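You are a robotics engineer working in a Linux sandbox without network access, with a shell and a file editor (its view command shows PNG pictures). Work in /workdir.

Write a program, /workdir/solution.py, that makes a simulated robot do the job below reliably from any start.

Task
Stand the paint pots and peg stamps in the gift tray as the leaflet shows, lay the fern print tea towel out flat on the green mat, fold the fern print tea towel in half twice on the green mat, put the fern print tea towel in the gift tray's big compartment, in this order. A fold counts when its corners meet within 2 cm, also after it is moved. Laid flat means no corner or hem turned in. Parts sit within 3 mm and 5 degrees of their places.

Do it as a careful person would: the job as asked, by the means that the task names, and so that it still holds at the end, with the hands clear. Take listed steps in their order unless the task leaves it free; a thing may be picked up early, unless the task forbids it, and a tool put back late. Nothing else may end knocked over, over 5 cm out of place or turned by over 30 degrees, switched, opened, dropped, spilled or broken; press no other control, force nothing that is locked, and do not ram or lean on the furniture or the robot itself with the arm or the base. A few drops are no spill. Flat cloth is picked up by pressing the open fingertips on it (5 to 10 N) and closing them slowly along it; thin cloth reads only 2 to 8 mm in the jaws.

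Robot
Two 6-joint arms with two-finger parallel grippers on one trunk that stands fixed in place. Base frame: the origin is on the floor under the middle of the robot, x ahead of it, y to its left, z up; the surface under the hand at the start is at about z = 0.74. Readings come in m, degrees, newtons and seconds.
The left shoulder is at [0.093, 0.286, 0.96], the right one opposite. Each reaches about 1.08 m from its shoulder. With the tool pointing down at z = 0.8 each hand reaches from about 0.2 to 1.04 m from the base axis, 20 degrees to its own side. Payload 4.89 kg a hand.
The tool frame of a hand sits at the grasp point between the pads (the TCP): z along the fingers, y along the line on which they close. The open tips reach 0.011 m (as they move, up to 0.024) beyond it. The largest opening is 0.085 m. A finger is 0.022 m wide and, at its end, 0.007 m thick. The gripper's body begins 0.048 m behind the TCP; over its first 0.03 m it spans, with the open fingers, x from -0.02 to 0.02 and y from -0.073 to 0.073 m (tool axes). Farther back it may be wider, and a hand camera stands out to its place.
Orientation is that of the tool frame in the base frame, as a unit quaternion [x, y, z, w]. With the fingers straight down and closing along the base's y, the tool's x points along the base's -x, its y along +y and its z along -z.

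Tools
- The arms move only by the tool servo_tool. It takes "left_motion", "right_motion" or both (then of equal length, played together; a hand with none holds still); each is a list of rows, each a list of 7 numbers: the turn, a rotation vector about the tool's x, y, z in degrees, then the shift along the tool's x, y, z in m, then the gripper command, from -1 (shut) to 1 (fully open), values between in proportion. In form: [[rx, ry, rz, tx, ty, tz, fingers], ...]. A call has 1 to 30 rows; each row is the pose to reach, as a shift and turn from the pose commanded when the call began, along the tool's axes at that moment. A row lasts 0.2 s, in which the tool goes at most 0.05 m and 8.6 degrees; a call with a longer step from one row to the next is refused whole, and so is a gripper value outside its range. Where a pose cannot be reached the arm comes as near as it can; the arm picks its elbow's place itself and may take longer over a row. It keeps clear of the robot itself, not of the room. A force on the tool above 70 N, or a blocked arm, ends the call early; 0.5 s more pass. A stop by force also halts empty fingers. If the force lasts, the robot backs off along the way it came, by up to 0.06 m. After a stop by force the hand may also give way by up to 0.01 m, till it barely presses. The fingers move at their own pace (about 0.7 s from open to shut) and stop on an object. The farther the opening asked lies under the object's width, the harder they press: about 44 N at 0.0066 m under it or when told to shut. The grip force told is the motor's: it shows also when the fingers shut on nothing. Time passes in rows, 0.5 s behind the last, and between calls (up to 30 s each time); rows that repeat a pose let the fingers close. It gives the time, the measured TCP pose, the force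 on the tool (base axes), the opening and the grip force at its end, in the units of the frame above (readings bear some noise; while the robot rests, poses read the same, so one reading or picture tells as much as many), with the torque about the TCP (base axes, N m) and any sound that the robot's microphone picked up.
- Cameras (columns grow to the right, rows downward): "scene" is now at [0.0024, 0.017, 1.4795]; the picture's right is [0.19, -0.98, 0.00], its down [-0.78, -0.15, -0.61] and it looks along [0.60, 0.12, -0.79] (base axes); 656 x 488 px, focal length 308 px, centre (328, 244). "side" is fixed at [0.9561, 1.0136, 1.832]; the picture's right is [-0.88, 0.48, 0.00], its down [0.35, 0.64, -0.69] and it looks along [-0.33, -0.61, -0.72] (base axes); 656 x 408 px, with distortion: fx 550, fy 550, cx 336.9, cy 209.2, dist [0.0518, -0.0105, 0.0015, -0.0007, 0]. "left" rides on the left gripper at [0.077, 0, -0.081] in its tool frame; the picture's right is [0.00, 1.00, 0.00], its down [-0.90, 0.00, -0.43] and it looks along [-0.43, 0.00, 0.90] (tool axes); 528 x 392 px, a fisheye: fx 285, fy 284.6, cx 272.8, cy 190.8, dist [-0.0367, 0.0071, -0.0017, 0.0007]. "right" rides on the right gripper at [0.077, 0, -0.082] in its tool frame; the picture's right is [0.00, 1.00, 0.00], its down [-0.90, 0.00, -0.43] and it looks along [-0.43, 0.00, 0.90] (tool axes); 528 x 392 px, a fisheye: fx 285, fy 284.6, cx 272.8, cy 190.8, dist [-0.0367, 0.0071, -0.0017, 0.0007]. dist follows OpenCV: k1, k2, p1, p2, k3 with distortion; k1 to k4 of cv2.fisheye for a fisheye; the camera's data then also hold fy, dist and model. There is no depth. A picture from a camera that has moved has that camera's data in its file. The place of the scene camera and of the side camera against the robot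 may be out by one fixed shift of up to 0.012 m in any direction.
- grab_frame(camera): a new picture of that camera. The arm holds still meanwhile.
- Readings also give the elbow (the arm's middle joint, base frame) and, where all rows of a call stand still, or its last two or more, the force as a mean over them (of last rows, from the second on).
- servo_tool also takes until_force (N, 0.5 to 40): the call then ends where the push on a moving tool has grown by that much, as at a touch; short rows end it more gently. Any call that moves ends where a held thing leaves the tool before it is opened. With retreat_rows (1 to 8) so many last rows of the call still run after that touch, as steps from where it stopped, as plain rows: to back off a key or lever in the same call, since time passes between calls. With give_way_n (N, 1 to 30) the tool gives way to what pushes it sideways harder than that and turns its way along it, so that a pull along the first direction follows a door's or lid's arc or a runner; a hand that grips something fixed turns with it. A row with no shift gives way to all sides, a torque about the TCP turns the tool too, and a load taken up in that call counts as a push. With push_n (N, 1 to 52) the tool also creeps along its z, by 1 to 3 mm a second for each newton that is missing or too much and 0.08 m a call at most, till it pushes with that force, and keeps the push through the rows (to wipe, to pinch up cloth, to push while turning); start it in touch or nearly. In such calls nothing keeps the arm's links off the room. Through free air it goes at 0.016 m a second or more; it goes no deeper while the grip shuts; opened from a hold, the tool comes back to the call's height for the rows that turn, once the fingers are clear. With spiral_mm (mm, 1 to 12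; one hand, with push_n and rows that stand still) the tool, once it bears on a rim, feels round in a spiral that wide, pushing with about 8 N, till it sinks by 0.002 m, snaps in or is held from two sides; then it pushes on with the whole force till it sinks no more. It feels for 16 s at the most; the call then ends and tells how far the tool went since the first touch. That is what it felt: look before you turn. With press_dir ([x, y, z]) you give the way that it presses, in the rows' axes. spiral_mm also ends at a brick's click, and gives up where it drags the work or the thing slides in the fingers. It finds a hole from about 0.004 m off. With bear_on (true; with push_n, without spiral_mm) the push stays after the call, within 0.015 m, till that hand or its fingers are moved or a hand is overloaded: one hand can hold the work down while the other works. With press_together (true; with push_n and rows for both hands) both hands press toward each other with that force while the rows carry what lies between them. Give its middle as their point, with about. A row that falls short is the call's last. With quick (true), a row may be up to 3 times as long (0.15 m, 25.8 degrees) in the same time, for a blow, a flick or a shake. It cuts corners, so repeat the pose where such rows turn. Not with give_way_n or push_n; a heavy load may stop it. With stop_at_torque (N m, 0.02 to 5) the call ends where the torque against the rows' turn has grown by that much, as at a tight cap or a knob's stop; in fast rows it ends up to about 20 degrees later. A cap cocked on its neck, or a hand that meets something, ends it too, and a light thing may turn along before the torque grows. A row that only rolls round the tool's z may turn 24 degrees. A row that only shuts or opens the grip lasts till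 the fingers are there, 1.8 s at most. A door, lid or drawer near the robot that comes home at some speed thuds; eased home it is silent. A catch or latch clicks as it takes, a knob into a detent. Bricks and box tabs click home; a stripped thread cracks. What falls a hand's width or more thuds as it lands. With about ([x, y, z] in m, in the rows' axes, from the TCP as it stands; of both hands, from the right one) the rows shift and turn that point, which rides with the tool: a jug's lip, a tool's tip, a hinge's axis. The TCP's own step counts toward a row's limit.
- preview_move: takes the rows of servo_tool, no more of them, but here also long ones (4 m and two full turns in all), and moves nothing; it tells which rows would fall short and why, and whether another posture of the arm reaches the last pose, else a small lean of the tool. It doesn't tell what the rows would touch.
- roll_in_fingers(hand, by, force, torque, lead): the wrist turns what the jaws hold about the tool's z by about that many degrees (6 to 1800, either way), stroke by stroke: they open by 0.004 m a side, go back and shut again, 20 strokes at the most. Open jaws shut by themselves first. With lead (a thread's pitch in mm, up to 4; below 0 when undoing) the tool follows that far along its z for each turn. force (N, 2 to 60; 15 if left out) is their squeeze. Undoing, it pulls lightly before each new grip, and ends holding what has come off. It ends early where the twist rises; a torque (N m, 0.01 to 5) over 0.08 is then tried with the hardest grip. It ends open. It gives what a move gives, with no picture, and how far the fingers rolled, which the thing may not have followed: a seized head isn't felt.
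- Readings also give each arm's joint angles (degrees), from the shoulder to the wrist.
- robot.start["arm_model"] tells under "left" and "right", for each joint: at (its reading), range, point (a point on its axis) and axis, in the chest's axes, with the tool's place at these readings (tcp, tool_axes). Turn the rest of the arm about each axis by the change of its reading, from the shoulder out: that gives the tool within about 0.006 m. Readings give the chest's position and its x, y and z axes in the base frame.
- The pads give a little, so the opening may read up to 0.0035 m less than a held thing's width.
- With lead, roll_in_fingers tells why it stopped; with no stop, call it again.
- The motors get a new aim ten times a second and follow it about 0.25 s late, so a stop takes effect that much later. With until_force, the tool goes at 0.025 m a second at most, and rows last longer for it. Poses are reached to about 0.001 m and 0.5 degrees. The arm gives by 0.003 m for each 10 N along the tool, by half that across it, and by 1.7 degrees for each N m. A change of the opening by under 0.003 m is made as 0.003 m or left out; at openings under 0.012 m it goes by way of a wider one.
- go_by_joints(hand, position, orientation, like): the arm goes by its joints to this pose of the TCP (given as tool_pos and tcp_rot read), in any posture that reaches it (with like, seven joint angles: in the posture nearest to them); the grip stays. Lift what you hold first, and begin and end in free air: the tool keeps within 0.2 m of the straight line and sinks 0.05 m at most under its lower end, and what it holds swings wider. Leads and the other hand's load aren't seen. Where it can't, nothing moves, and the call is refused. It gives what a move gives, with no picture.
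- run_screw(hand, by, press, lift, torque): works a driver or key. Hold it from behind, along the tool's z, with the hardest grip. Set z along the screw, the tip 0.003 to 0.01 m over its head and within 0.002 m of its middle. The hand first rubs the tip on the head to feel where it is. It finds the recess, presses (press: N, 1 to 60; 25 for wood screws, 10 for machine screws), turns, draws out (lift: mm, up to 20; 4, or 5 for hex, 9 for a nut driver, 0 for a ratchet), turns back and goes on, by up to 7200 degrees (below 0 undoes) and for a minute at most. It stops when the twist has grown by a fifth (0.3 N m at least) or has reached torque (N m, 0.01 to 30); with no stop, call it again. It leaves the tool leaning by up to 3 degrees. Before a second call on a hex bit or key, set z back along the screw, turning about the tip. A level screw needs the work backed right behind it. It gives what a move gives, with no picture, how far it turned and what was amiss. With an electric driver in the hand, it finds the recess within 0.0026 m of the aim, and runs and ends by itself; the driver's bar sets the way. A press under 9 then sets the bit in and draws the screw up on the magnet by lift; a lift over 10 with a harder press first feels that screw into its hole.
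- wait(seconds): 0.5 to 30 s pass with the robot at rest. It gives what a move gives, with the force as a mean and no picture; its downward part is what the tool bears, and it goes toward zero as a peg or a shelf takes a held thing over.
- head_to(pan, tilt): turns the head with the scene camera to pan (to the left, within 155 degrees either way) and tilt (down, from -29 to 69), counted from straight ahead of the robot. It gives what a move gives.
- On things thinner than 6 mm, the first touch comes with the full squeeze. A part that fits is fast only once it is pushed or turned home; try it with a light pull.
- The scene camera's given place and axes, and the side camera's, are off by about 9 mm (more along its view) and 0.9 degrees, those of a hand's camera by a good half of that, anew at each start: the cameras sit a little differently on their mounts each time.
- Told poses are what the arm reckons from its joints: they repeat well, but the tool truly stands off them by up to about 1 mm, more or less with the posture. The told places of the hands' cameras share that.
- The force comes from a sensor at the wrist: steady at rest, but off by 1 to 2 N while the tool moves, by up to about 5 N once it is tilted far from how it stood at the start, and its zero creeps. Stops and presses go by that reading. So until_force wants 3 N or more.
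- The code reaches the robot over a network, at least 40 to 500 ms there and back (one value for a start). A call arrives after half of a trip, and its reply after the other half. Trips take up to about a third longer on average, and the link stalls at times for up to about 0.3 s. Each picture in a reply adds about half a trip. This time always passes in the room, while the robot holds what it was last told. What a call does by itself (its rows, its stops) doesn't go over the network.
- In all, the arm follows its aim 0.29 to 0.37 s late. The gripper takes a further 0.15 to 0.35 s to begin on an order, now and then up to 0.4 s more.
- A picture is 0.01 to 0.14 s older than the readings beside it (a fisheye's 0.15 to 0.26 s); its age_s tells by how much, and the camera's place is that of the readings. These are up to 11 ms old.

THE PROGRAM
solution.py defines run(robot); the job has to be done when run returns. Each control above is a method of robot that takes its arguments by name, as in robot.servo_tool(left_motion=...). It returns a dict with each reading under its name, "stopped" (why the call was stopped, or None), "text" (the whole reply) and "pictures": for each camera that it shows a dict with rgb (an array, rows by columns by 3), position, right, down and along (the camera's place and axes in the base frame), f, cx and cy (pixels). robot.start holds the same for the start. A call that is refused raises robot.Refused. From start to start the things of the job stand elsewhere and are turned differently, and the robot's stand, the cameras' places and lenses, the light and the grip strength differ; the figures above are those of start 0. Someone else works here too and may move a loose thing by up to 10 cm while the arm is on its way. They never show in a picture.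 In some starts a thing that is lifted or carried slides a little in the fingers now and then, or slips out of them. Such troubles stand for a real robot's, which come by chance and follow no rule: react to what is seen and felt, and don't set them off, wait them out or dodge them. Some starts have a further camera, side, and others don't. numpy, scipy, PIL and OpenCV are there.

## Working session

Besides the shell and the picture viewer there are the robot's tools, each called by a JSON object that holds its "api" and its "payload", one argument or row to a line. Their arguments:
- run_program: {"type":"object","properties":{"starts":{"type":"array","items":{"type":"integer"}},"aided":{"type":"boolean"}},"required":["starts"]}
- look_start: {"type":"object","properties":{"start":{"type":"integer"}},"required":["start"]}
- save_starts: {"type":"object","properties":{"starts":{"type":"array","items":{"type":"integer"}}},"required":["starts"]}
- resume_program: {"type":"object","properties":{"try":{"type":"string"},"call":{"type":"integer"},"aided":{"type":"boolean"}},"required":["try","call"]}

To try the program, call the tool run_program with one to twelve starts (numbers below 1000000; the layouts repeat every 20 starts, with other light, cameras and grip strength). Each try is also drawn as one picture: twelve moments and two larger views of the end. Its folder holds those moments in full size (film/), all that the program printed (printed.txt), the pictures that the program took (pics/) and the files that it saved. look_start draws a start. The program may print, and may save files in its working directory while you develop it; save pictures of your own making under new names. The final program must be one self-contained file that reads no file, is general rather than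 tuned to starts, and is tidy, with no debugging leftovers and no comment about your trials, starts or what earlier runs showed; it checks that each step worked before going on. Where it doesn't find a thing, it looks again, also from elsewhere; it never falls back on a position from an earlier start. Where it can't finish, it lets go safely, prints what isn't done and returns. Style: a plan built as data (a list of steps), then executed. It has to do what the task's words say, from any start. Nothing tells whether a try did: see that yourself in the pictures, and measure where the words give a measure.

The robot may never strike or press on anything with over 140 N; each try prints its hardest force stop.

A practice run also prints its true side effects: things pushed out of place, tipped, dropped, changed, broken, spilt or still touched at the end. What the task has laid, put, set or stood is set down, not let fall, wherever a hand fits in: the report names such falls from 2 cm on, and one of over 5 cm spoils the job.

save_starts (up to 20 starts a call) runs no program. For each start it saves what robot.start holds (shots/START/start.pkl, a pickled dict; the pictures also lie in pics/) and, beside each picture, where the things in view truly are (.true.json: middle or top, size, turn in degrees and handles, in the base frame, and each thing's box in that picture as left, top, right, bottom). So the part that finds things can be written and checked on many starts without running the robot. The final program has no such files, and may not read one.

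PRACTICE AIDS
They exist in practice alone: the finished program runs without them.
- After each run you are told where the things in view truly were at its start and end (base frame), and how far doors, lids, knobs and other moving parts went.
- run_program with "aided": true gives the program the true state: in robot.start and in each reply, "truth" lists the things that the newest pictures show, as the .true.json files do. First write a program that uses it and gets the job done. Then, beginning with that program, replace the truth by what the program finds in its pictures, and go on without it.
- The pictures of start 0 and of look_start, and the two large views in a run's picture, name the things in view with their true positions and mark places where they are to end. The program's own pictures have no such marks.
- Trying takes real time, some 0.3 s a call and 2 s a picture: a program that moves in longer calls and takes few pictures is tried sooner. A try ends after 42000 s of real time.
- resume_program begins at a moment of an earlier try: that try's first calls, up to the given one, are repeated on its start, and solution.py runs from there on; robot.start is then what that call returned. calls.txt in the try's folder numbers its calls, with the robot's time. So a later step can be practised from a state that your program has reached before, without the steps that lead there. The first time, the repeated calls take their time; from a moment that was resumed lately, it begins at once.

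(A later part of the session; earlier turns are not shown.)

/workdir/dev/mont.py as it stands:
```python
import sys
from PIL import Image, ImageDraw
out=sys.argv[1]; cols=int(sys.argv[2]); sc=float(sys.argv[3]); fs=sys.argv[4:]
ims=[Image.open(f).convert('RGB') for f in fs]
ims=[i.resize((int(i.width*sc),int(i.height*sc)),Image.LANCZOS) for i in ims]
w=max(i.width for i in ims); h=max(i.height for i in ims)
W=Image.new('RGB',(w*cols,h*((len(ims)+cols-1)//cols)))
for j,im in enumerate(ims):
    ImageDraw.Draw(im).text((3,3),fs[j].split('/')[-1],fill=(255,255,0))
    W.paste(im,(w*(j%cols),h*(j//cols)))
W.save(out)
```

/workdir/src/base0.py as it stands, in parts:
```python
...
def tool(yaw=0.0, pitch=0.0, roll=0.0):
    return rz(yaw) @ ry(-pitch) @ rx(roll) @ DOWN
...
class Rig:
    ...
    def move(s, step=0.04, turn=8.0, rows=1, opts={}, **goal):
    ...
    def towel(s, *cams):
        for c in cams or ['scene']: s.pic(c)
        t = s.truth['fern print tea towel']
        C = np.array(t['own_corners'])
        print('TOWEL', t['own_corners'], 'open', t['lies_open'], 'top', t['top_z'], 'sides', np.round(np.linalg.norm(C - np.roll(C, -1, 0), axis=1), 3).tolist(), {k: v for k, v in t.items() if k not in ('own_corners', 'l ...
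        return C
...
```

{"api": "run_program", "payload": {
  "starts": [4],
  "aided": true
}}

```text
start 4: the program ran to its end; ended at 31 s after 25 calls; force stops 0; side effects: none; picture: runs/005_start4/film.png
truly, at the start (base frame, m): gift tray middle [0.587, 0.496, 0.754], turned -75.0 degrees; teal fabric paint pot middle [0.572, -0.236, 0.771], turned -7.0 degrees; yellow fabric paint pot middle [0.462, -0.217, 0.771], turned -4.0 degrees; pink fabric paint pot middle [0.615, -0.414, 0.758], turned -3.0 degrees; blue fabric paint pot middle [0.68, -0.33, 0.771], turned -90.0 degrees; green peg stamp middle [0.564, -0.349, 0.771], turned -86.0 degrees; red peg stamp middle [0.68, -0.25, 0.771], turned 130.0 degrees; black peg stamp middle [0.611, -0.308, 0.771], turned -166.0 degrees; fern print tea towel middle [0.616, 0.024, 0.76], its own corners [[0.723, 0.07, 0.748], [0.658, -0.019, 0.741], [0.546, -0.062, 0.741], [0.553, 0.159, 0.741]], 24% lying open; green mat top [0.575, 0.07, 0.74], turned -90.0 degrees; gift tray's big compartment top [0.529, 0.48, 0.745], turned -75.0 degrees; small parts board middle [0.585, -0.29, 0.744], turned -90.0 degrees
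truly, at the end (base frame, m): gift tray middle [0.587, 0.496, 0.754], turned -75.0 degrees; teal fabric paint pot middle [0.572, -0.236, 0.771], turned -7.0 degrees; yellow fabric paint pot middle [0.462, -0.217, 0.771], turned -4.0 degrees; pink fabric paint pot middle [0.615, -0.414, 0.758], turned -3.0 degrees; blue fabric paint pot middle [0.68, -0.33, 0.771], turned -90.0 degrees; green peg stamp middle [0.564, -0.349, 0.771], turned -86.0 degrees; red peg stamp middle [0.68, -0.25, 0.771], turned 130.0 degrees; black peg stamp middle [0.611, -0.308, 0.771], turned -166.0 degrees; fern print tea towel middle [0.604, 0.184, 0.754], its own corners [[0.659, 0.185, 0.741], [0.549, 0.112, 0.741], [0.703, 0.295, 0.741], [0.497, 0.262, 0.741]], 32% lying open; green mat top [0.575, 0.07, 0.74], turned -90.0 degrees; gift tray's big compartment top [0.529, 0.48, 0.745], turned -75.0 degrees; gift set leaflet middle [0.93, 0.107, 0.873], turned -89.0 degrees; small parts board middle [0.585, -0.29, 0.744], turned -90.0 degrees
os=[0.5495, -0.0305, 0.8959] off=4.2 w=0.0 ff=2.8 F=[-0.1, 0.6, 0.1] 
TOWEL [[0.726, 0.065, 0.746], [0.659, -0.019, 0.741], [0.497, 0.013, 0.741], [0.576, 0.221, 0.795]] open 0.28 top 0.879 sides [0.108, 0.165, 0.229, 0.222] {}
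  left t=17.5 real=7.2 pos=[0.6602, 0.2051, 1.1192] off=0.8 w=0.0013 ff=6.8 F=[-0.2, -0.2, -1.1] 
  right t=17.5 real=7.2 pos=[0.6597, -0.0659, 1.121] off=1.4 w=0.0 ff=1.7 F=[-0.6, 0.2, 0.1] 
TOWEL [[0.64, 0.176, 0.78], [0.606, 0.087, 0.741], [0.594, 0.146, 0.808], [0.681, 0.185, 0.998]] open 0.17 top 1.1 sides [0.103, 0.09, 0.213, 0.222] {}
  left t=19.1 real=4.4 pos=[0.7598, 0.2087, 1.0803] off=1.3 w=0.0013 ff=6.0 F=[-0.2, 0.1, 0.4] 
  right t=19.1 real=4.4 pos=[0.7592, -0.0706, 1.082] off=2.2 w=0.0 ff=2.2 F=[-0.6, 0.0, 0.4] 
TOWEL [[0.724, 0.184, 0.741], [0.604, 0.106, 0.741], [0.662, 0.291, 0.787], [0.78, 0.182, 0.959]] open 0.23 top 1.06 sides [0.143, 0.199, 0.235, 0.225] {}
  left t=22.6 real=11.3 pos=[0.4701, 0.2095, 0.7994] off=0.8 w=0.0013 ff=6.8 F=[0.6, -0.1, 0.1] 
  right t=22.6 real=11.3 pos=[0.4713, -0.0698, 0.7983] off=2.1 w=0.0 ff=2.7 F=[-0.1, 0.2, 0.8] 
TOWEL [[0.697, 0.179, 0.741], [0.587, 0.109, 0.741], [0.739, 0.295, 0.741], [0.534, 0.26, 0.741]] open 0.32 top 0.785 sides [0.13, 0.24, 0.208, 0.182] {}
  left t=24.0 real=4.0 pos=[0.4302, 0.2097, 0.769] off=1.1 w=0.0013 ff=6.3 F=[0.9, -0.3, 0.3] 
  right t=24.0 real=4.0 pos=[0.4303, -0.0704, 0.7692] off=0.9 w=0.0 ff=2.5 F=[-0.6, 0.2, 0.2] 
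TOWEL [[0.659, 0.185, 0.741], [0.549, 0.112, 0.741], [0.703, 0.295, 0.741], [0.497, 0.262, 0.741]] open 0.32 top 0.78 sides [0.132, 0.239, 0.209, 0.179] {}
  left t=26.2 real=6.1 pos=[0.4302, 0.2097, 0.7689] off=1.2 w=0.04 ff=0.0 F=[0.8, -0.1, 0.2] 
  right t=26.2 real=6.1 pos=[0.4304, -0.0704, 0.7693] off=0.9 w=0.04 ff=0.1 F=[-0.5, -0.2, 0.3] 
  left t=27.9 real=2.9 pos=[0.3997, 0.2402, 0.849] off=1.1 w=0.0405 ff=0.1 F=[0.5, -0.5, -0.3] 
  right t=27.9 real=2.9 pos=[0.4001, -0.1002, 0.8495] off=0.5 w=0.04 ff=0.2 F=[-0.3, 0.0, -0.5] 
TOWEL [[0.659, 0.185, 0.741], [0.549, 0.112, 0.741], [0.703, 0.295, 0.741], [0.497, 0.262, 0.741]] open 0.32 top 0.78 sides [0.132, 0.239, 0.209, 0.179] {}
  left t=31.1 real=2.1 pos=[0.4505, 0.4005, 0.9981] off=2.0 w=0.0853 ff=0.0 F=[0.0, -0.2, -0.1] 
  right t=31.1 real=2.1 pos=[0.6195, 0.0698, 0.9997] off=0.6 w=0.0853 ff=0.0 F=[-1.6, 0.9, 0.9] 
TOWEL [[0.659, 0.185, 0.741], [0.549, 0.112, 0.741], [0.703, 0.295, 0.741], [0.497, 0.262, 0.741]] open 0.32 top 0.78 sides [0.132, 0.239, 0.209, 0.179] {}
```

```bash
cd /workdir; head -12 runs/005_start4/printed.txt; python3 dev/mont.py dev/m.png 3 1 $(ls runs/005_start4/pics/*.png | grep -v 000_ | head -7| tail -6)
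```

```text
TOWEL [[0.723, 0.07, 0.748], [0.658, -0.019, 0.741], [0.546, -0.062, 0.741], [0.553, 0.159, 0.741]] open 0.24 top 0.808 sides [0.11, 0.12, 0.221, 0.192] {}
  left t=3.2 real=1.9 pos=[0.5465, 0.1328, 0.8303] off=1.3 w=0.03 ff=0.0 F=[0.2, 0.0, 0.0] 
  right t=3.2 real=1.9 pos=[0.5738, -0.0519, 0.8296] off=0.5 w=0.03 ff=0.1 F=[-1.0, 0.4, 0.4] 
  left t=4.6 real=2.6 pos=[0.5464, 0.1331, 0.7696] off=1.2 w=0.03 ff=0.3 F=[0.1, 0.0, 0.7] 
  right t=4.6 real=2.6 pos=[0.5739, -0.0522, 0.7692] off=0.3 w=0.03 ff=0.2 F=[-0.4, -0.4, 0.6] 
  left t=6.1 real=5.7 pos=[0.5465, 0.133, 0.7655] off=3.7 w=0.03 ff=0.4 F=[-0.1, -0.4, 5.2] 
  right t=6.1 real=5.7 pos=[0.5742, -0.0516, 0.7657] off=3.3 w=0.03 ff=0.2 F=[0.1, -0.5, 7.1] 
  left t=13.1 real=43.0 pos=[0.5471, 0.1332, 0.7663] off=1.0 w=0.0015 ff=7.1 F=[-1.1, 0.6, 7.6] 
  right t=13.1 real=43.0 pos=[0.5746, -0.0513, 0.7662] off=0.7 w=0.0 ff=2.4 F=[-1.8, 1.6, 6.9] 
TOWEL [[0.722, 0.071, 0.745], [0.659, -0.019, 0.741], [0.553, -0.075, 0.741], [0.553, 0.16, 0.742]] open 0.22 top 0.808 sides [0.11, 0.12, 0.235, 0.191] {}
  left t=15.0 real=7.1 pos=[0.5494, 0.1713, 0.8984] off=2.1 w=0.0013 ff=6.4 F=[0.2, -0.3, -0.6] 
  right t=15.0 real=7.1 pos=[0.5495, -0.0305, 0.8959] off=4.2 w=0.0 ff=2.8 F=[-0.1, 0.6, 0.1] 
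```

View /workdir/dev/m.png

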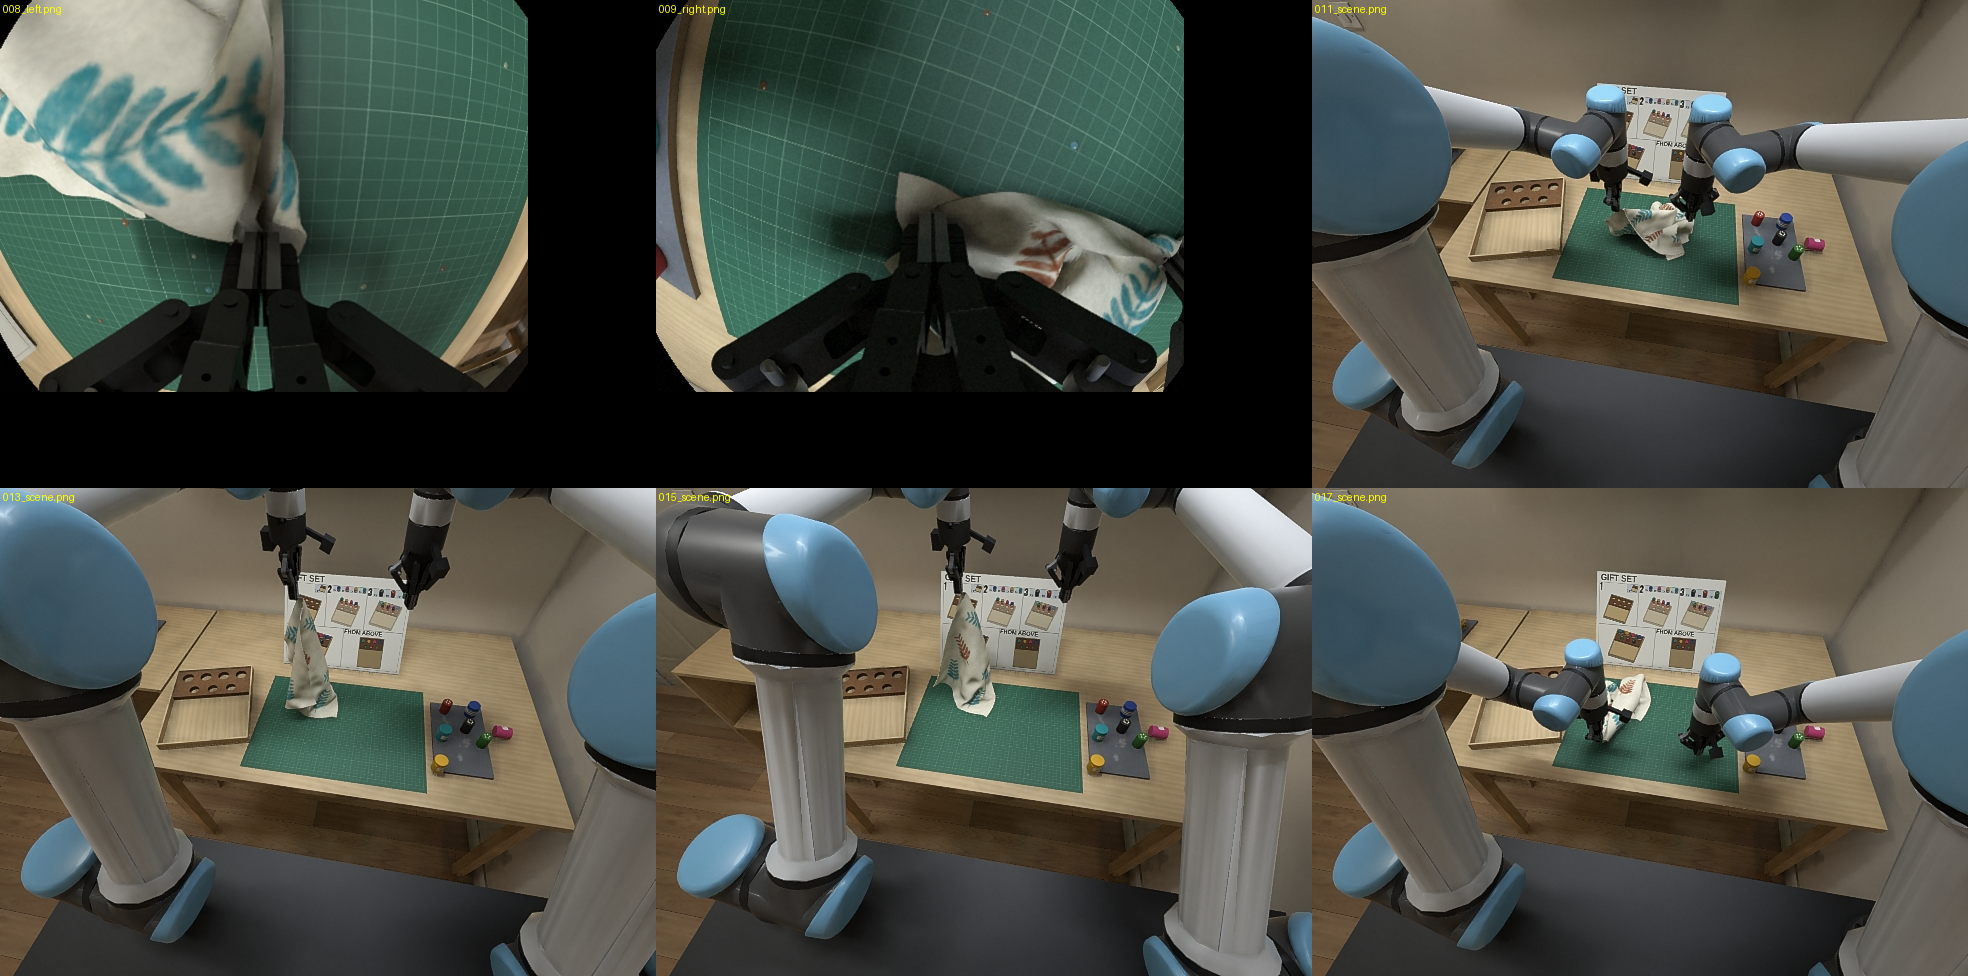

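```bash
cd /workdir; cat > exp/e3.py <<'E'
def run(robot):
    r = Rig(robot)
    h='left'
    r.move(left=([0.48, 0.27, 0.85], tool(0), 0.04))
    print('air'); r.move(left=(None, None, 0.0)); r.move(left=(None, None, 0.0))
    for w in (0.085, 0.06, 0.04, 0.03, 0.02, 0.01, 0.0):
        print('touch', w)
        r.move(left=([0.48, 0.27, 0.78], tool(0), w), rows=4)
        r.move(left=([0.48, 0.27, 0.745], tool(0), w), step=0.004, opts=dict(until_force=3))
        r.move(left=(None,), rows=4, opts=dict(push_n=7))
    for rows in (1, 3, 8, 14):
        print('rows', rows)
        r.move(left=([0.48, 0.27, 0.78], tool(0), 0.04), rows=4)
        r.move(left=([0.48, 0.27, 0.765], tool(0), 0.04))
        r.move(left=(None,), rows=4, opts=dict(push_n=7))
        r.move(left=(None, None, 0.0), rows=rows, opts=dict(push_n=7))
        print(r.last['text'].split('left_tool_pos')[0], r.last['text'].split('head pan')[1])
        r.move(left=(None, None, 0.0), rows=2)
        r.move(left=([0.48, 0.27, 0.78], tool(0), 0.0), rows=2)
E
cat src/base0.py exp/e3.py > solution.py
```

```text
(no output)
```

{"api": "run_program", "payload": {
  "starts": [4]
}}

```text
start 4: the program ran to its end; ended at 82 s after 48 calls; force stops 0; side effects: none; picture: runs/006_start4/film.png
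truly, at the start (base frame, m): gift tray middle [0.587, 0.496, 0.754], turned -75.0 degrees; teal fabric paint pot middle [0.572, -0.236, 0.771], turned -7.0 degrees; yellow fabric paint pot middle [0.462, -0.217, 0.771], turned -4.0 degrees; pink fabric paint pot middle [0.615, -0.414, 0.758], turned -3.0 degrees; blue fabric paint pot middle [0.68, -0.33, 0.771], turned -90.0 degrees; green peg stamp middle [0.564, -0.349, 0.771], turned -86.0 degrees; red peg stamp middle [0.68, -0.25, 0.771], turned 130.0 degrees; black peg stamp middle [0.611, -0.308, 0.771], turned -166.0 degrees; fern print tea towel middle [0.616, 0.024, 0.76], its own corners [[0.723, 0.07, 0.748], [0.658, -0.019, 0.741], [0.546, -0.062, 0.741], [0.553, 0.159, 0.741]], 24% lying open; green mat top [0.575, 0.07, 0.74], turned -90.0 degrees; gift tray's big compartment top [0.529, 0.48, 0.745], turned -75.0 degrees; small parts board middle [0.585, -0.29, 0.744], turned -90.0 degrees
truly, at the end (base frame, m): gift tray middle [0.587, 0.496, 0.754], turned -75.0 degrees; teal fabric paint pot middle [0.572, -0.236, 0.771], turned -7.0 degrees; yellow fabric paint pot middle [0.462, -0.217, 0.771], turned -4.0 degrees; pink fabric paint pot middle [0.615, -0.414, 0.758], turned -3.0 degrees; blue fabric paint pot middle [0.68, -0.33, 0.771], turned -90.0 degrees; green peg stamp middle [0.564, -0.349, 0.771], turned -86.0 degrees; red peg stamp middle [0.68, -0.25, 0.771], turned 130.0 degrees; black peg stamp middle [0.611, -0.308, 0.771], turned -166.0 degrees; fern print tea towel middle [0.616, 0.024, 0.76], its own corners [[0.723, 0.07, 0.748], [0.658, -0.019, 0.741], [0.546, -0.062, 0.741], [0.553, 0.159, 0.741]], 24% lying open; green mat top [0.575, 0.07, 0.74], turned -90.0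 degrees; gift tray's big compartment top [0.529, 0.48, 0.745], turned -75.0 degrees; small parts board middle [0.585, -0.29, 0.744], turned -90.0 degrees
os=[0.4796, 0.2698, 0.7635] off=0.1 w=0.0 ff=25.7 F=[-1.1, 0.4, 6.0] 
rows 1
  left t=40.2 real=1.0 pos=[0.4809, 0.27, 0.7781] off=2.1 w=0.04 ff=0.1 F=[0.1, -0.6, -0.8] 
  left t=41.0 real=0.5 pos=[0.4796, 0.2697, 0.7652] off=0.5 w=0.0395 ff=0.0 F=[0.0, -0.4, 0.4] 
  left t=42.5 real=1.2 pos=[0.4798, 0.27, 0.7617] off=3.3 w=0.04 ff=0.4 F=[-1.7, -0.1, 8.9] 
  left t=44.1 real=1.2 pos=[0.4792, 0.2696, 0.7633] off=1.8 w=0.0 ff=25.6 F=[0.2, 0.3, 5.4] 
t: 44.1
 , tilt: [10.1, 53.0]
  left t=45.2 real=0.8 pos=[0.4792, 0.2696, 0.7633] off=0.0 w=0.0 ff=26.1 F=[-0.1, 0.5, 5.3] 
  left t=46.2 real=0.8 pos=[0.4799, 0.2699, 0.7774] off=2.6 w=0.0 ff=25.5 F=[0.4, 0.1, -0.2] 
rows 3
  left t=47.7 real=1.2 pos=[0.4806, 0.2701, 0.7805] off=0.8 w=0.0405 ff=0.1 F=[0.0, -0.1, -0.3] 
  left t=48.5 real=0.6 pos=[0.4802, 0.2701, 0.7659] off=0.9 w=0.0405 ff=0.0 F=[0.0, -0.4, 0.3] 
  left t=50.0 real=1.0 pos=[0.4804, 0.2701, 0.7619] off=3.1 w=0.0408 ff=0.6 F=[-1.8, 0.0, 9.0] 
  left t=54.2 real=3.2 pos=[0.4795, 0.2705, 0.7634] off=1.8 w=0.0 ff=25.7 F=[-3.4, -0.3, 7.1] 
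t: 54.2
 , tilt: [10.1, 53.0]
  left t=55.3 real=1.2 pos=[0.4795, 0.2705, 0.7634] off=0.0 w=0.0 ff=24.7 F=[-3.5, -0.1, 7.1] 
  left t=56.3 real=1.0 pos=[0.4801, 0.2703, 0.7782] off=1.8 w=0.0 ff=25.3 F=[-0.2, 0.0, -0.5] 
rows 8
  left t=58.4 real=1.5 pos=[0.4806, 0.2698, 0.7778] off=2.3 w=0.0395 ff=0.1 F=[0.2, -0.2, 0.0] 
  left t=59.2 real=0.6 pos=[0.4803, 0.2699, 0.7649] off=0.3 w=0.0395 ff=0.0 F=[0.0, -0.2, 0.3] 
  left t=60.7 real=1.2 pos=[0.4803, 0.27, 0.7621] off=2.9 w=0.04 ff=0.9 F=[0.5, 0.2, 9.3] 
  left t=64.9 real=4.1 pos=[0.4799, 0.2701, 0.7634] off=1.4 w=0.0 ff=22.3 F=[-1.1, -0.9, 6.2] 
t: 64.9
 , tilt: [10.1, 53.0]
  left t=66.0 real=1.0 pos=[0.4799, 0.2701, 0.7634] off=0.0 w=0.0 ff=22.9 F=[-0.8, -0.7, 6.3] 
  left t=67.0 real=1.1 pos=[0.4791, 0.2704, 0.7774] off=2.8 w=0.0 ff=23.1 F=[0.4, -0.4, -0.2] 
rows 14
  left t=68.5 real=1.1 pos=[0.4809, 0.2696, 0.7798] off=1.0 w=0.0405 ff=0.0 F=[0.1, -0.1, -0.5] 
  left t=69.3 real=0.6 pos=[0.4806, 0.2694, 0.7653] off=0.9 w=0.0405 ff=0.0 F=[0.2, -0.4, -0.1] 
  left t=70.8 real=1.2 pos=[0.4808, 0.2695, 0.7617] off=3.4 w=0.0408 ff=0.6 F=[-2.1, 0.0, 8.7] 
  left t=79.5 real=7.8 pos=[0.4805, 0.2697, 0.7633] off=1.6 w=0.0015 ff=0.1 F=[-0.2, 0.2, 6.4] 
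t: 79.5
 , tilt: [10.1, 53.0]
  left t=80.5 real=1.0 pos=[0.4805, 0.2697, 0.7633] off=0.0 w=0.0015 ff=0.2 F=[-0.2, 0.1, 6.4] 
  left t=82.1 real=1.3 pos=[0.4804, 0.2696, 0.7779] off=2.2 w=0.0 ff=25.5 F=[0.1, 0.2, -0.4]
```

```bash
cd /workdir; cut -c1-150 runs/006_start4/printed.txt
```

```text
  left t=1.9 real=1.2 pos=[0.4794, 0.2696, 0.85] off=0.7 w=0.0405 ff=0.0 F=[0.4, -0.2, -0.1] 
air
  left t=3.3 real=1.0 pos=[0.4796, 0.2698, 0.8497] off=0.5 w=0.0 ff=24.1 F=[0.3, -0.2, 0.0] 
  left t=4.2 real=0.6 pos=[0.4796, 0.2698, 0.8497] off=0.5 w=0.0 ff=24.4 F=[0.3, 0.0, 0.1] 
touch 0.085
  left t=5.6 real=1.0 pos=[0.4801, 0.2693, 0.78] off=0.7 w=0.0853 ff=0.1 F=[0.1, -0.4, 0.2] 
  left t=8.2 real=1.8 pos=[0.48, 0.2694, 0.7502] off=5.2 w=0.0853 ff=0.1 F=[0.6, -0.1, 0.8] stopped in row 9 (left hand): the force on the tool change
  left t=9.6 real=1.1 pos=[0.4799, 0.2693, 0.7501] off=0.2 w=0.0855 ff=0.8 F=[-0.8, 0.2, 6.4] 
touch 0.06
  left t=11.1 real=1.0 pos=[0.4797, 0.2705, 0.7778] off=2.3 w=0.06 ff=0.0 F=[0.1, -0.1, -0.4] 
  left t=13.2 real=1.5 pos=[0.4794, 0.2703, 0.7581] off=13.1 w=0.06 ff=0.0 F=[0.2, -0.5, 0.4] stopped in row 8 (left hand): the force on the tool chan
  left t=14.6 real=1.3 pos=[0.4794, 0.2702, 0.758] off=0.1 w=0.0605 ff=0.2 F=[-0.7, -0.1, 6.2] 
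touch 0.04
  left t=16.1 real=1.1 pos=[0.4803, 0.2702, 0.7781] off=1.9 w=0.04 ff=0.1 F=[0.1, -0.1, -0.6] 
  left t=17.9 real=1.4 pos=[0.4802, 0.2702, 0.7619] off=16.9 w=0.04 ff=0.1 F=[0.3, 0.1, 0.3] stopped in row 6 (left hand): the force on the tool chang
  left t=19.3 real=1.3 pos=[0.4801, 0.2701, 0.7618] off=0.2 w=0.04 ff=0.3 F=[-1.9, 0.6, 8.2] 
touch 0.03
  left t=21.4 real=1.3 pos=[0.4808, 0.2703, 0.7778] off=2.4 w=0.03 ff=0.0 F=[-0.2, 0.0, -0.2] 
  left t=23.2 real=1.2 pos=[0.4804, 0.2694, 0.7631] off=18.1 w=0.03 ff=0.1 F=[0.2, 0.0, 0.5] stopped in row 6 (left hand): the force on the tool chang
  left t=24.6 real=1.3 pos=[0.4804, 0.2693, 0.763] off=0.1 w=0.03 ff=0.1 F=[-0.8, 0.3, 6.2] 
touch 0.02
  left t=26.1 real=1.0 pos=[0.4794, 0.2701, 0.7779] off=2.2 w=0.02 ff=0.1 F=[0.4, -0.1, -0.6] 
  left t=27.9 real=1.2 pos=[0.4797, 0.2701, 0.7636] off=18.6 w=0.02 ff=0.0 F=[0.4, -0.2, 0.3] stopped in row 6 (left hand): the force on the tool chan
  left t=29.3 real=1.1 pos=[0.4797, 0.2701, 0.7635] off=0.1 w=0.02 ff=0.0 F=[-0.6, 0.3, 6.1] 
touch 0.01
  left t=30.8 real=1.1 pos=[0.4804, 0.2703, 0.7778] off=2.3 w=0.0095 ff=0.0 F=[0.0, 0.1, -0.3] 
  left t=32.6 real=1.2 pos=[0.4802, 0.2701, 0.7637] off=18.7 w=0.0095 ff=0.1 F=[-0.2, -0.1, 0.2] stopped in row 6 (left hand): the force on the tool c
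  left t=34.0 real=1.1 pos=[0.4802, 0.2701, 0.7636] off=0.1 w=0.0095 ff=0.0 F=[-1.9, 0.5, 8.5] 
touch 0.0
  left t=35.5 real=1.1 pos=[0.48, 0.2699, 0.7777] off=2.3 w=0.0 ff=26.0 F=[0.2, -0.1, -0.3] 
  left t=37.3 real=1.6 pos=[0.4796, 0.2699, 0.7635] off=18.5 w=0.0 ff=26.4 F=[0.1, 0.1, 0.6] stopped in row 6 (left hand): the force on the tool chang
  left t=38.7 real=1.2 pos=[0.4796, 0.2698, 0.7635] off=0.1 w=0.0 ff=25.7 F=[-1.1, 0.4, 6.0] 
rows 1
  left t=40.2 real=1.0 pos=[0.4809, 0.27, 0.7781] off=2.1 w=0.04 ff=0.1 F=[0.1, -0.6, -0.8] 
  left t=41.0 real=0.5 pos=[0.4796, 0.2697, 0.7652] off=0.5 w=0.0395 ff=0.0 F=[0.0, -0.4, 0.4] 
  left t=42.5 real=1.2 pos=[0.4798, 0.27, 0.7617] off=3.3 w=0.04 ff=0.4 F=[-1.7, -0.1, 8.9] 
  left t=44.1 real=1.2 pos=[0.4792, 0.2696, 0.7633] off=1.8 w=0.0 ff=25.6 F=[0.2, 0.3, 5.4] 
t: 44.1
 , tilt: [10.1, 53.0]
  left t=45.2 real=0.8 pos=[0.4792, 0.2696, 0.7633] off=0.0 w=0.0 ff=26.1 F=[-0.1, 0.5, 5.3] 
  left t=46.2 real=0.8 pos=[0.4799, 0.2699, 0.7774] off=2.6 w=0.0 ff=25.5 F=[0.4, 0.1, -0.2] 
rows 3
  left t=47.7 real=1.2 pos=[0.4806, 0.2701, 0.7805] off=0.8 w=0.0405 ff=0.1 F=[0.0, -0.1, -0.3] 
  left t=48.5 real=0.6 pos=[0.4802, 0.2701, 0.7659] off=0.9 w=0.0405 ff=0.0 F=[0.0, -0.4, 0.3] 
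  left t=50.0 real=1.0 pos=[0.4804, 0.2701, 0.7619] off=3.1 w=0.0408 ff=0.6 F=[-1.8, 0.0, 9.0] 
  left t=54.2 real=3.2 pos=[0.4795, 0.2705, 0.7634] off=1.8 w=0.0 ff=25.7 F=[-3.4, -0.3, 7.1] 
t: 54.2
 , tilt: [10.1, 53.0]
  left t=55.3 real=1.2 pos=[0.4795, 0.2705, 0.7634] off=0.0 w=0.0 ff=24.7 F=[-3.5, -0.1, 7.1] 
  left t=56.3 real=1.0 pos=[0.4801, 0.2703, 0.7782] off=1.8 w=0.0 ff=25.3 F=[-0.2, 0.0, -0.5] 
rows 8
  left t=58.4 real=1.5 pos=[0.4806, 0.2698, 0.7778] off=2.3 w=0.0395 ff=0.1 F=[0.2, -0.2, 0.0] 
  left t=59.2 real=0.6 pos=[0.4803, 0.2699, 0.7649] off=0.3 w=0.0395 ff=0.0 F=[0.0, -0.2, 0.3] 
  left t=60.7 real=1.2 pos=[0.4803, 0.27, 0.7621] off=2.9 w=0.04 ff=0.9 F=[0.5, 0.2, 9.3] 
  left t=64.9 real=4.1 pos=[0.4799, 0.2701, 0.7634] off=1.4 w=0.0 ff=22.3 F=[-1.1, -0.9, 6.2] 
t: 64.9
 , tilt: [10.1, 53.0]
  left t=66.0 real=1.0 pos=[0.4799, 0.2701, 0.7634] off=0.0 w=0.0 ff=22.9 F=[-0.8, -0.7, 6.3] 
  left t=67.0 real=1.1 pos=[0.4791, 0.2704, 0.7774] off=2.8 w=0.0 ff=23.1 F=[0.4, -0.4, -0.2] 
rows 14
  left t=68.5 real=1.1 pos=[0.4809, 0.2696, 0.7798] off=1.0 w=0.0405 ff=0.0 F=[0.1, -0.1, -0.5] 
  left t=69.3 real=0.6 pos=[0.4806, 0.2694, 0.7653] off=0.9 w=0.0405 ff=0.0 F=[0.2, -0.4, -0.1] 
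  left t=70.8 real=1.2 pos=[0.4808, 0.2695, 0.7617] off=3.4 w=0.0408 ff=0.6 F=[-2.1, 0.0, 8.7] 
  left t=79.5 real=7.8 pos=[0.4805, 0.2697, 0.7633] off=1.6 w=0.0015 ff=0.1 F=[-0.2, 0.2, 6.4] 
t: 79.5
 , tilt: [10.1, 53.0]
  left t=80.5 real=1.0 pos=[0.4805, 0.2697, 0.7633] off=0.0 w=0.0015 ff=0.2 F=[-0.2, 0.1, 6.4] 
  left t=82.1 real=1.3 pos=[0.4804, 0.2696, 0.7779] off=2.2 w=0.0 ff=25.5 F=[0.1, 0.2, -0.4] 
```

```bash
cd /workdir; cat >> src/base0.py <<'E'
    def pinch1(s, h, xy, M, w=0.04, push=7, rows=1, z=0.74, above=0.09):
        tip = np.interp(w, [0, 0.02, 0.03, 0.04, 0.06, 0.085], [0.0236, 0.0235, 0.023, 0.0218, 0.018, 0.0101])
        s.move(**{h: ([xy[0], xy[1], z + above], M, w)})
        s.move(**{h: ([xy[0], xy[1], z + tip + 0.004], M, w)}, step=0.025)
        s.move(**{h: (None,)}, rows=3, opts=dict(push_n=push))
        s.move(**{h: (None, None, 0.0)}, rows=rows, opts=dict(push_n=push))
        return s.last[h + '_grip_width'] > 0.0005
E
cat > exp/e2.py <<'E'
def run(robot):
    r = Rig(robot)
    C = r.towel()
    for off, yaw, w in (([0.03, 0.018], 80, 0.04), ([0.035, 0.025], 45, 0.05), ([0.03, 0.03], -45, 0.05)):
        if r.pinch1('right', C[2][:2] + off, tool(yaw), w): break
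        r.move(right=(r.cmd['right'][0] + [0, 0, 0.05],))
        C = r.towel()
    r.move(right=([0.53, -0.08, 0.80],), step=0.02)
    C = r.towel('right', 'scene')
    r.pinch1('left', C[3][:2] + [0.004, -0.018], tool(60), 0.04)
    r.towel('left')
    r.move(left=([0.55, 0.17, 0.90],), right=([0.55, -0.03, 0.90],), step=0.03)
    r.towel('scene')
    r.move(left=([0.66, 0.195, 1.12],), right=([0.66, -0.055, 1.12],), step=0.03)
    r.towel('scene')
    r.move(left=([0.76, 0.195, 1.08],), right=([0.76, -0.055, 1.08],), step=0.03)
    r.towel('scene')
    r.move(left=([0.47, 0.195, 0.80],), right=([0.47, -0.055, 0.80],), step=0.03)
    r.towel('scene')
    r.move(left=([0.43, 0.195, 0.77],), right=([0.43, -0.055, 0.77],), step=0.02)
    r.towel('left', 'right')
    r.move(left=(None, None, 0.04), right=(None, None, 0.04), rows=1)
    r.move(left=([0.40, 0.24, 0.85],), right=([0.40, -0.10, 0.85],), step=0.02)
    r.move(left=([0.45, 0.40, 1.0], tool(0), 0.085), right=([0.62, 0.07, 1.0], tool(0, -20), 0.085))
    r.towel('right', 'scene')
E
cat src/base0.py exp/e2.py > solution.py
```

```text
(no output)
```

{"api": "run_program", "payload": {
  "starts": [4],
  "aided": true
}}

```text
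start 4: the program ran to its end; ended at 38 s after 29 calls; force stops 0; side effects: none; picture: runs/007_start4/film.png
truly, at the start (base frame, m): gift tray middle [0.587, 0.496, 0.754], turned -75.0 degrees; teal fabric paint pot middle [0.572, -0.236, 0.771], turned -7.0 degrees; yellow fabric paint pot middle [0.462, -0.217, 0.771], turned -4.0 degrees; pink fabric paint pot middle [0.615, -0.414, 0.758], turned -3.0 degrees; blue fabric paint pot middle [0.68, -0.33, 0.771], turned -90.0 degrees; green peg stamp middle [0.564, -0.349, 0.771], turned -86.0 degrees; red peg stamp middle [0.68, -0.25, 0.771], turned 130.0 degrees; black peg stamp middle [0.611, -0.308, 0.771], turned -166.0 degrees; fern print tea towel middle [0.616, 0.024, 0.76], its own corners [[0.723, 0.07, 0.748], [0.658, -0.019, 0.741], [0.546, -0.062, 0.741], [0.553, 0.159, 0.741]], 24% lying open; green mat top [0.575, 0.07, 0.74], turned -90.0 degrees; gift tray's big compartment top [0.529, 0.48, 0.745], turned -75.0 degrees; small parts board middle [0.585, -0.29, 0.744], turned -90.0 degrees
truly, at the end (base frame, m): gift tray middle [0.587, 0.496, 0.754], turned -75.0 degrees; teal fabric paint pot middle [0.572, -0.236, 0.771], turned -7.0 degrees; yellow fabric paint pot middle [0.462, -0.217, 0.771], turned -4.0 degrees; pink fabric paint pot middle [0.615, -0.414, 0.758], turned -3.0 degrees; blue fabric paint pot middle [0.68, -0.33, 0.771], turned -90.0 degrees; green peg stamp middle [0.564, -0.349, 0.771], turned -86.0 degrees; red peg stamp middle [0.68, -0.25, 0.771], turned 130.0 degrees; black peg stamp middle [0.611, -0.308, 0.771], turned -166.0 degrees; fern print tea towel middle [0.579, -0.017, 0.753], its own corners [[0.612, 0.064, 0.741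], [0.628, -0.023, 0.765], [0.452, -0.084, 0.741], [0.71, -0.02, 0.767]], 26% lying open; green mat top [0.575, 0.07, 0.74], turned -90.0 degrees; gift tray's big compartment top [0.529, 0.48, 0.745], turned -75.0 degrees; gift set leaflet middle [0.93, 0.107, 0.873], turned -89.0 degrees; small parts board middle [0.585, -0.29, 0.744], turned -90.0 degrees
43, 0.185] {}
  left t=22.4 real=8.0 pos=[0.5494, 0.1696, 0.8978] off=2.3 w=0.0 ff=25.9 F=[0.3, 0.3, -0.3] 
  right t=22.4 real=8.0 pos=[0.5499, -0.0303, 0.901] off=1.0 w=0.0035 ff=3.4 F=[-0.4, -0.1, -0.3] 
TOWEL [[0.722, 0.061, 0.742], [0.637, -0.034, 0.741], [0.518, -0.031, 0.861], [0.556, 0.159, 0.741]] open 0.23 top 0.889 sides [0.127, 0.169, 0.228, 0.193] {}
  left t=25.0 real=10.3 pos=[0.6612, 0.1938, 1.1197] off=1.7 w=0.0 ff=25.9 F=[-0.2, -0.2, -0.6] 
  right t=25.0 real=10.3 pos=[0.6593, -0.0553, 1.1211] off=1.3 w=0.0035 ff=3.5 F=[-0.3, 0.1, -0.3] 
TOWEL [[0.633, 0.07, 0.741], [0.68, -0.015, 0.898], [0.63, -0.059, 1.076], [0.685, -0.037, 0.806]] open 0.12 top 1.106 sides [0.185, 0.19, 0.276, 0.136] {}
  left t=26.5 real=4.9 pos=[0.7603, 0.1935, 1.0807] off=1.7 w=0.0 ff=26.0 F=[-0.2, -0.1, 0.2] 
  right t=26.5 real=4.9 pos=[0.7599, -0.055, 1.0817] off=1.7 w=0.0035 ff=3.2 F=[-0.6, 0.5, 0.6] 
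TOWEL [[0.648, 0.063, 0.741], [0.777, -0.016, 0.857], [0.731, -0.059, 1.036], [0.783, -0.04, 0.766]] open 0.17 top 1.067 sides [0.191, 0.19, 0.276, 0.172] {}
  left t=30.1 real=13.1 pos=[0.4701, 0.1954, 0.8] off=0.4 w=0.0 ff=25.7 F=[1.0, 0.0, -0.2] 
  right t=30.1 real=13.1 pos=[0.4696, -0.0549, 0.8] off=0.4 w=0.0035 ff=3.4 F=[0.1, 0.6, 0.9] 
TOWEL [[0.638, 0.064, 0.741], [0.66, -0.019, 0.767], [0.466, -0.071, 0.741], [0.736, -0.02, 0.766]] open 0.25 top 0.804 sides [0.09, 0.203, 0.276, 0.131] {}
  left t=31.4 real=5.7 pos=[0.4297, 0.1957, 0.7705] off=0.9 w=0.0 ff=25.9 F=[0.5, 0.2, 0.0] 
  right t=31.4 real=5.7 pos=[0.4297, -0.0549, 0.7713] off=1.3 w=0.0045 ff=5.3 F=[0.3, 0.0, 1.6] 
TOWEL [[0.612, 0.064, 0.741], [0.628, -0.023, 0.765], [0.452, -0.078, 0.741], [0.709, -0.02, 0.767]] open 0.25 top 0.786 sides [0.092, 0.186, 0.265, 0.131] {}
  left t=33.3 real=7.5 pos=[0.4299, 0.1957, 0.7706] off=0.9 w=0.04 ff=0.1 F=[0.6, 0.0, 0.1] 
  right t=33.3 real=7.5 pos=[0.4299, -0.0549, 0.7705] off=0.5 w=0.0405 ff=0.1 F=[-0.5, 0.6, 0.2] 
  left t=35.0 real=3.5 pos=[0.4005, 0.2403, 0.8497] off=0.7 w=0.04 ff=0.1 F=[0.1, -0.1, -0.4] 
  right t=35.0 real=3.5 pos=[0.4001, -0.1006, 0.8505] off=0.8 w=0.0405 ff=0.1 F=[-0.9, 0.3, -0.2] 
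  left t=37.8 real=1.9 pos=[0.4505, 0.3997, 1.0012] off=1.3 w=0.0853 ff=0.0 F=[-0.1, -0.2, -0.2] 
  right t=37.8 real=1.9 pos=[0.6196, 0.0707, 1.0016] off=1.8 w=0.0853 ff=0.2 F=[-1.9, 1.0, 1.5] 
TOWEL [[0.612, 0.064, 0.741], [0.628, -0.023, 0.765], [0.452, -0.084, 0.741], [0.71, -0.02, 0.767]] open 0.26 top 0.789 sides [0.092, 0.188, 0.267, 0.132] {}
```

```bash
cd /workdir; cut -c1-150 runs/007_start4/printed.txt | head -40;  python3 dev/mont.py dev/m.png 4 0.75 $(ls runs/007_start4/pics/*.png | grep -v 000_ | tail -12)
```

```text
TOWEL [[0.723, 0.07, 0.748], [0.658, -0.019, 0.741], [0.546, -0.062, 0.741], [0.553, 0.159, 0.741]] open 0.24 top 0.808 sides [0.11, 0.12, 0.221, 0.19
  right t=3.1 real=1.9 pos=[0.5755, -0.0442, 0.83] off=0.5 w=0.04 ff=0.1 F=[-0.5, -0.1, 0.3] 
  right t=4.3 real=2.7 pos=[0.5762, -0.0437, 0.7664] off=0.7 w=0.04 ff=0.6 F=[-1.0, 0.1, 2.8] 
  right t=5.6 real=5.1 pos=[0.5763, -0.0439, 0.7659] off=0.3 w=0.04 ff=0.2 F=[-1.2, -0.5, 5.9] 
  right t=11.2 real=25.9 pos=[0.5759, -0.0438, 0.7671] off=1.3 w=0.0045 ff=5.6 F=[-2.4, -0.5, 7.2] 
  right t=12.7 real=5.8 pos=[0.53, -0.0809, 0.7965] off=3.6 w=0.0035 ff=3.2 F=[0.0, 0.2, 0.1] 
TOWEL [[0.722, 0.057, 0.742], [0.656, -0.023, 0.741], [0.498, -0.079, 0.759], [0.551, 0.159, 0.741]] open 0.3 top 0.809 sides [0.104, 0.169, 0.244, 0.
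  left t=15.5 real=8.9 pos=[0.5546, 0.1402, 0.8301] off=0.9 w=0.0395 ff=0.0 F=[0.2, 0.0, 0.2] 
  left t=16.8 real=4.1 pos=[0.5544, 0.14, 0.7656] off=1.2 w=0.0395 ff=0.0 F=[0.3, 0.1, 0.2] 
  left t=18.0 real=4.4 pos=[0.5548, 0.1401, 0.7631] off=2.9 w=0.04 ff=1.1 F=[-1.2, -1.5, 9.1] 
  left t=20.7 real=10.6 pos=[0.5547, 0.1405, 0.7645] off=1.5 w=0.0 ff=26.0 F=[0.3, 1.4, 6.7] 
TOWEL [[0.722, 0.058, 0.742], [0.656, -0.023, 0.741], [0.498, -0.079, 0.758], [0.564, 0.154, 0.741]] open 0.29 top 0.809 sides [0.104, 0.168, 0.243, 0
  left t=22.4 real=8.0 pos=[0.5494, 0.1696, 0.8978] off=2.3 w=0.0 ff=25.9 F=[0.3, 0.3, -0.3] 
  right t=22.4 real=8.0 pos=[0.5499, -0.0303, 0.901] off=1.0 w=0.0035 ff=3.4 F=[-0.4, -0.1, -0.3] 
TOWEL [[0.722, 0.061, 0.742], [0.637, -0.034, 0.741], [0.518, -0.031, 0.861], [0.556, 0.159, 0.741]] open 0.23 top 0.889 sides [0.127, 0.169, 0.228, 0
  left t=25.0 real=10.3 pos=[0.6612, 0.1938, 1.1197] off=1.7 w=0.0 ff=25.9 F=[-0.2, -0.2, -0.6] 
  right t=25.0 real=10.3 pos=[0.6593, -0.0553, 1.1211] off=1.3 w=0.0035 ff=3.5 F=[-0.3, 0.1, -0.3] 
TOWEL [[0.633, 0.07, 0.741], [0.68, -0.015, 0.898], [0.63, -0.059, 1.076], [0.685, -0.037, 0.806]] open 0.12 top 1.106 sides [0.185, 0.19, 0.276, 0.13
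  left t=26.5 real=4.9 pos=[0.7603, 0.1935, 1.0807] off=1.7 w=0.0 ff=26.0 F=[-0.2, -0.1, 0.2] 
  right t=26.5 real=4.9 pos=[0.7599, -0.055, 1.0817] off=1.7 w=0.0035 ff=3.2 F=[-0.6, 0.5, 0.6] 
TOWEL [[0.648, 0.063, 0.741], [0.777, -0.016, 0.857], [0.731, -0.059, 1.036], [0.783, -0.04, 0.766]] open 0.17 top 1.067 sides [0.191, 0.19, 0.276, 0.
  left t=30.1 real=13.1 pos=[0.4701, 0.1954, 0.8] off=0.4 w=0.0 ff=25.7 F=[1.0, 0.0, -0.2] 
  right t=30.1 real=13.1 pos=[0.4696, -0.0549, 0.8] off=0.4 w=0.0035 ff=3.4 F=[0.1, 0.6, 0.9] 
TOWEL [[0.638, 0.064, 0.741], [0.66, -0.019, 0.767], [0.466, -0.071, 0.741], [0.736, -0.02, 0.766]] open 0.25 top 0.804 sides [0.09, 0.203, 0.276, 0.1
  left t=31.4 real=5.7 pos=[0.4297, 0.1957, 0.7705] off=0.9 w=0.0 ff=25.9 F=[0.5, 0.2, 0.0] 
  right t=31.4 real=5.7 pos=[0.4297, -0.0549, 0.7713] off=1.3 w=0.0045 ff=5.3 F=[0.3, 0.0, 1.6] 
TOWEL [[0.612, 0.064, 0.741], [0.628, -0.023, 0.765], [0.452, -0.078, 0.741], [0.709, -0.02, 0.767]] open 0.25 top 0.786 sides [0.092, 0.186, 0.265, 0
  left t=33.3 real=7.5 pos=[0.4299, 0.1957, 0.7706] off=0.9 w=0.04 ff=0.1 F=[0.6, 0.0, 0.1] 
  right t=33.3 real=7.5 pos=[0.4299, -0.0549, 0.7705] off=0.5 w=0.0405 ff=0.1 F=[-0.5, 0.6, 0.2] 
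  left t=35.0 real=3.5 pos=[0.4005, 0.2403, 0.8497] off=0.7 w=0.04 ff=0.1 F=[0.1, -0.1, -0.4] 
  right t=35.0 real=3.5 pos=[0.4001, -0.1006, 0.8505] off=0.8 w=0.0405 ff=0.1 F=[-0.9, 0.3, -0.2] 
  left t=37.8 real=1.9 pos=[0.4505, 0.3997, 1.0012] off=1.3 w=0.0853 ff=0.0 F=[-0.1, -0.2, -0.2] 
  right t=37.8 real=1.9 pos=[0.6196, 0.0707, 1.0016] off=1.8 w=0.0853 ff=0.2 F=[-1.9, 1.0, 1.5] 
TOWEL [[0.612, 0.064, 0.741], [0.628, -0.023, 0.765], [0.452, -0.084, 0.741], [0.71, -0.02, 0.767]] open 0.26 top 0.789 sides [0.092, 0.188, 0.267, 0.
```

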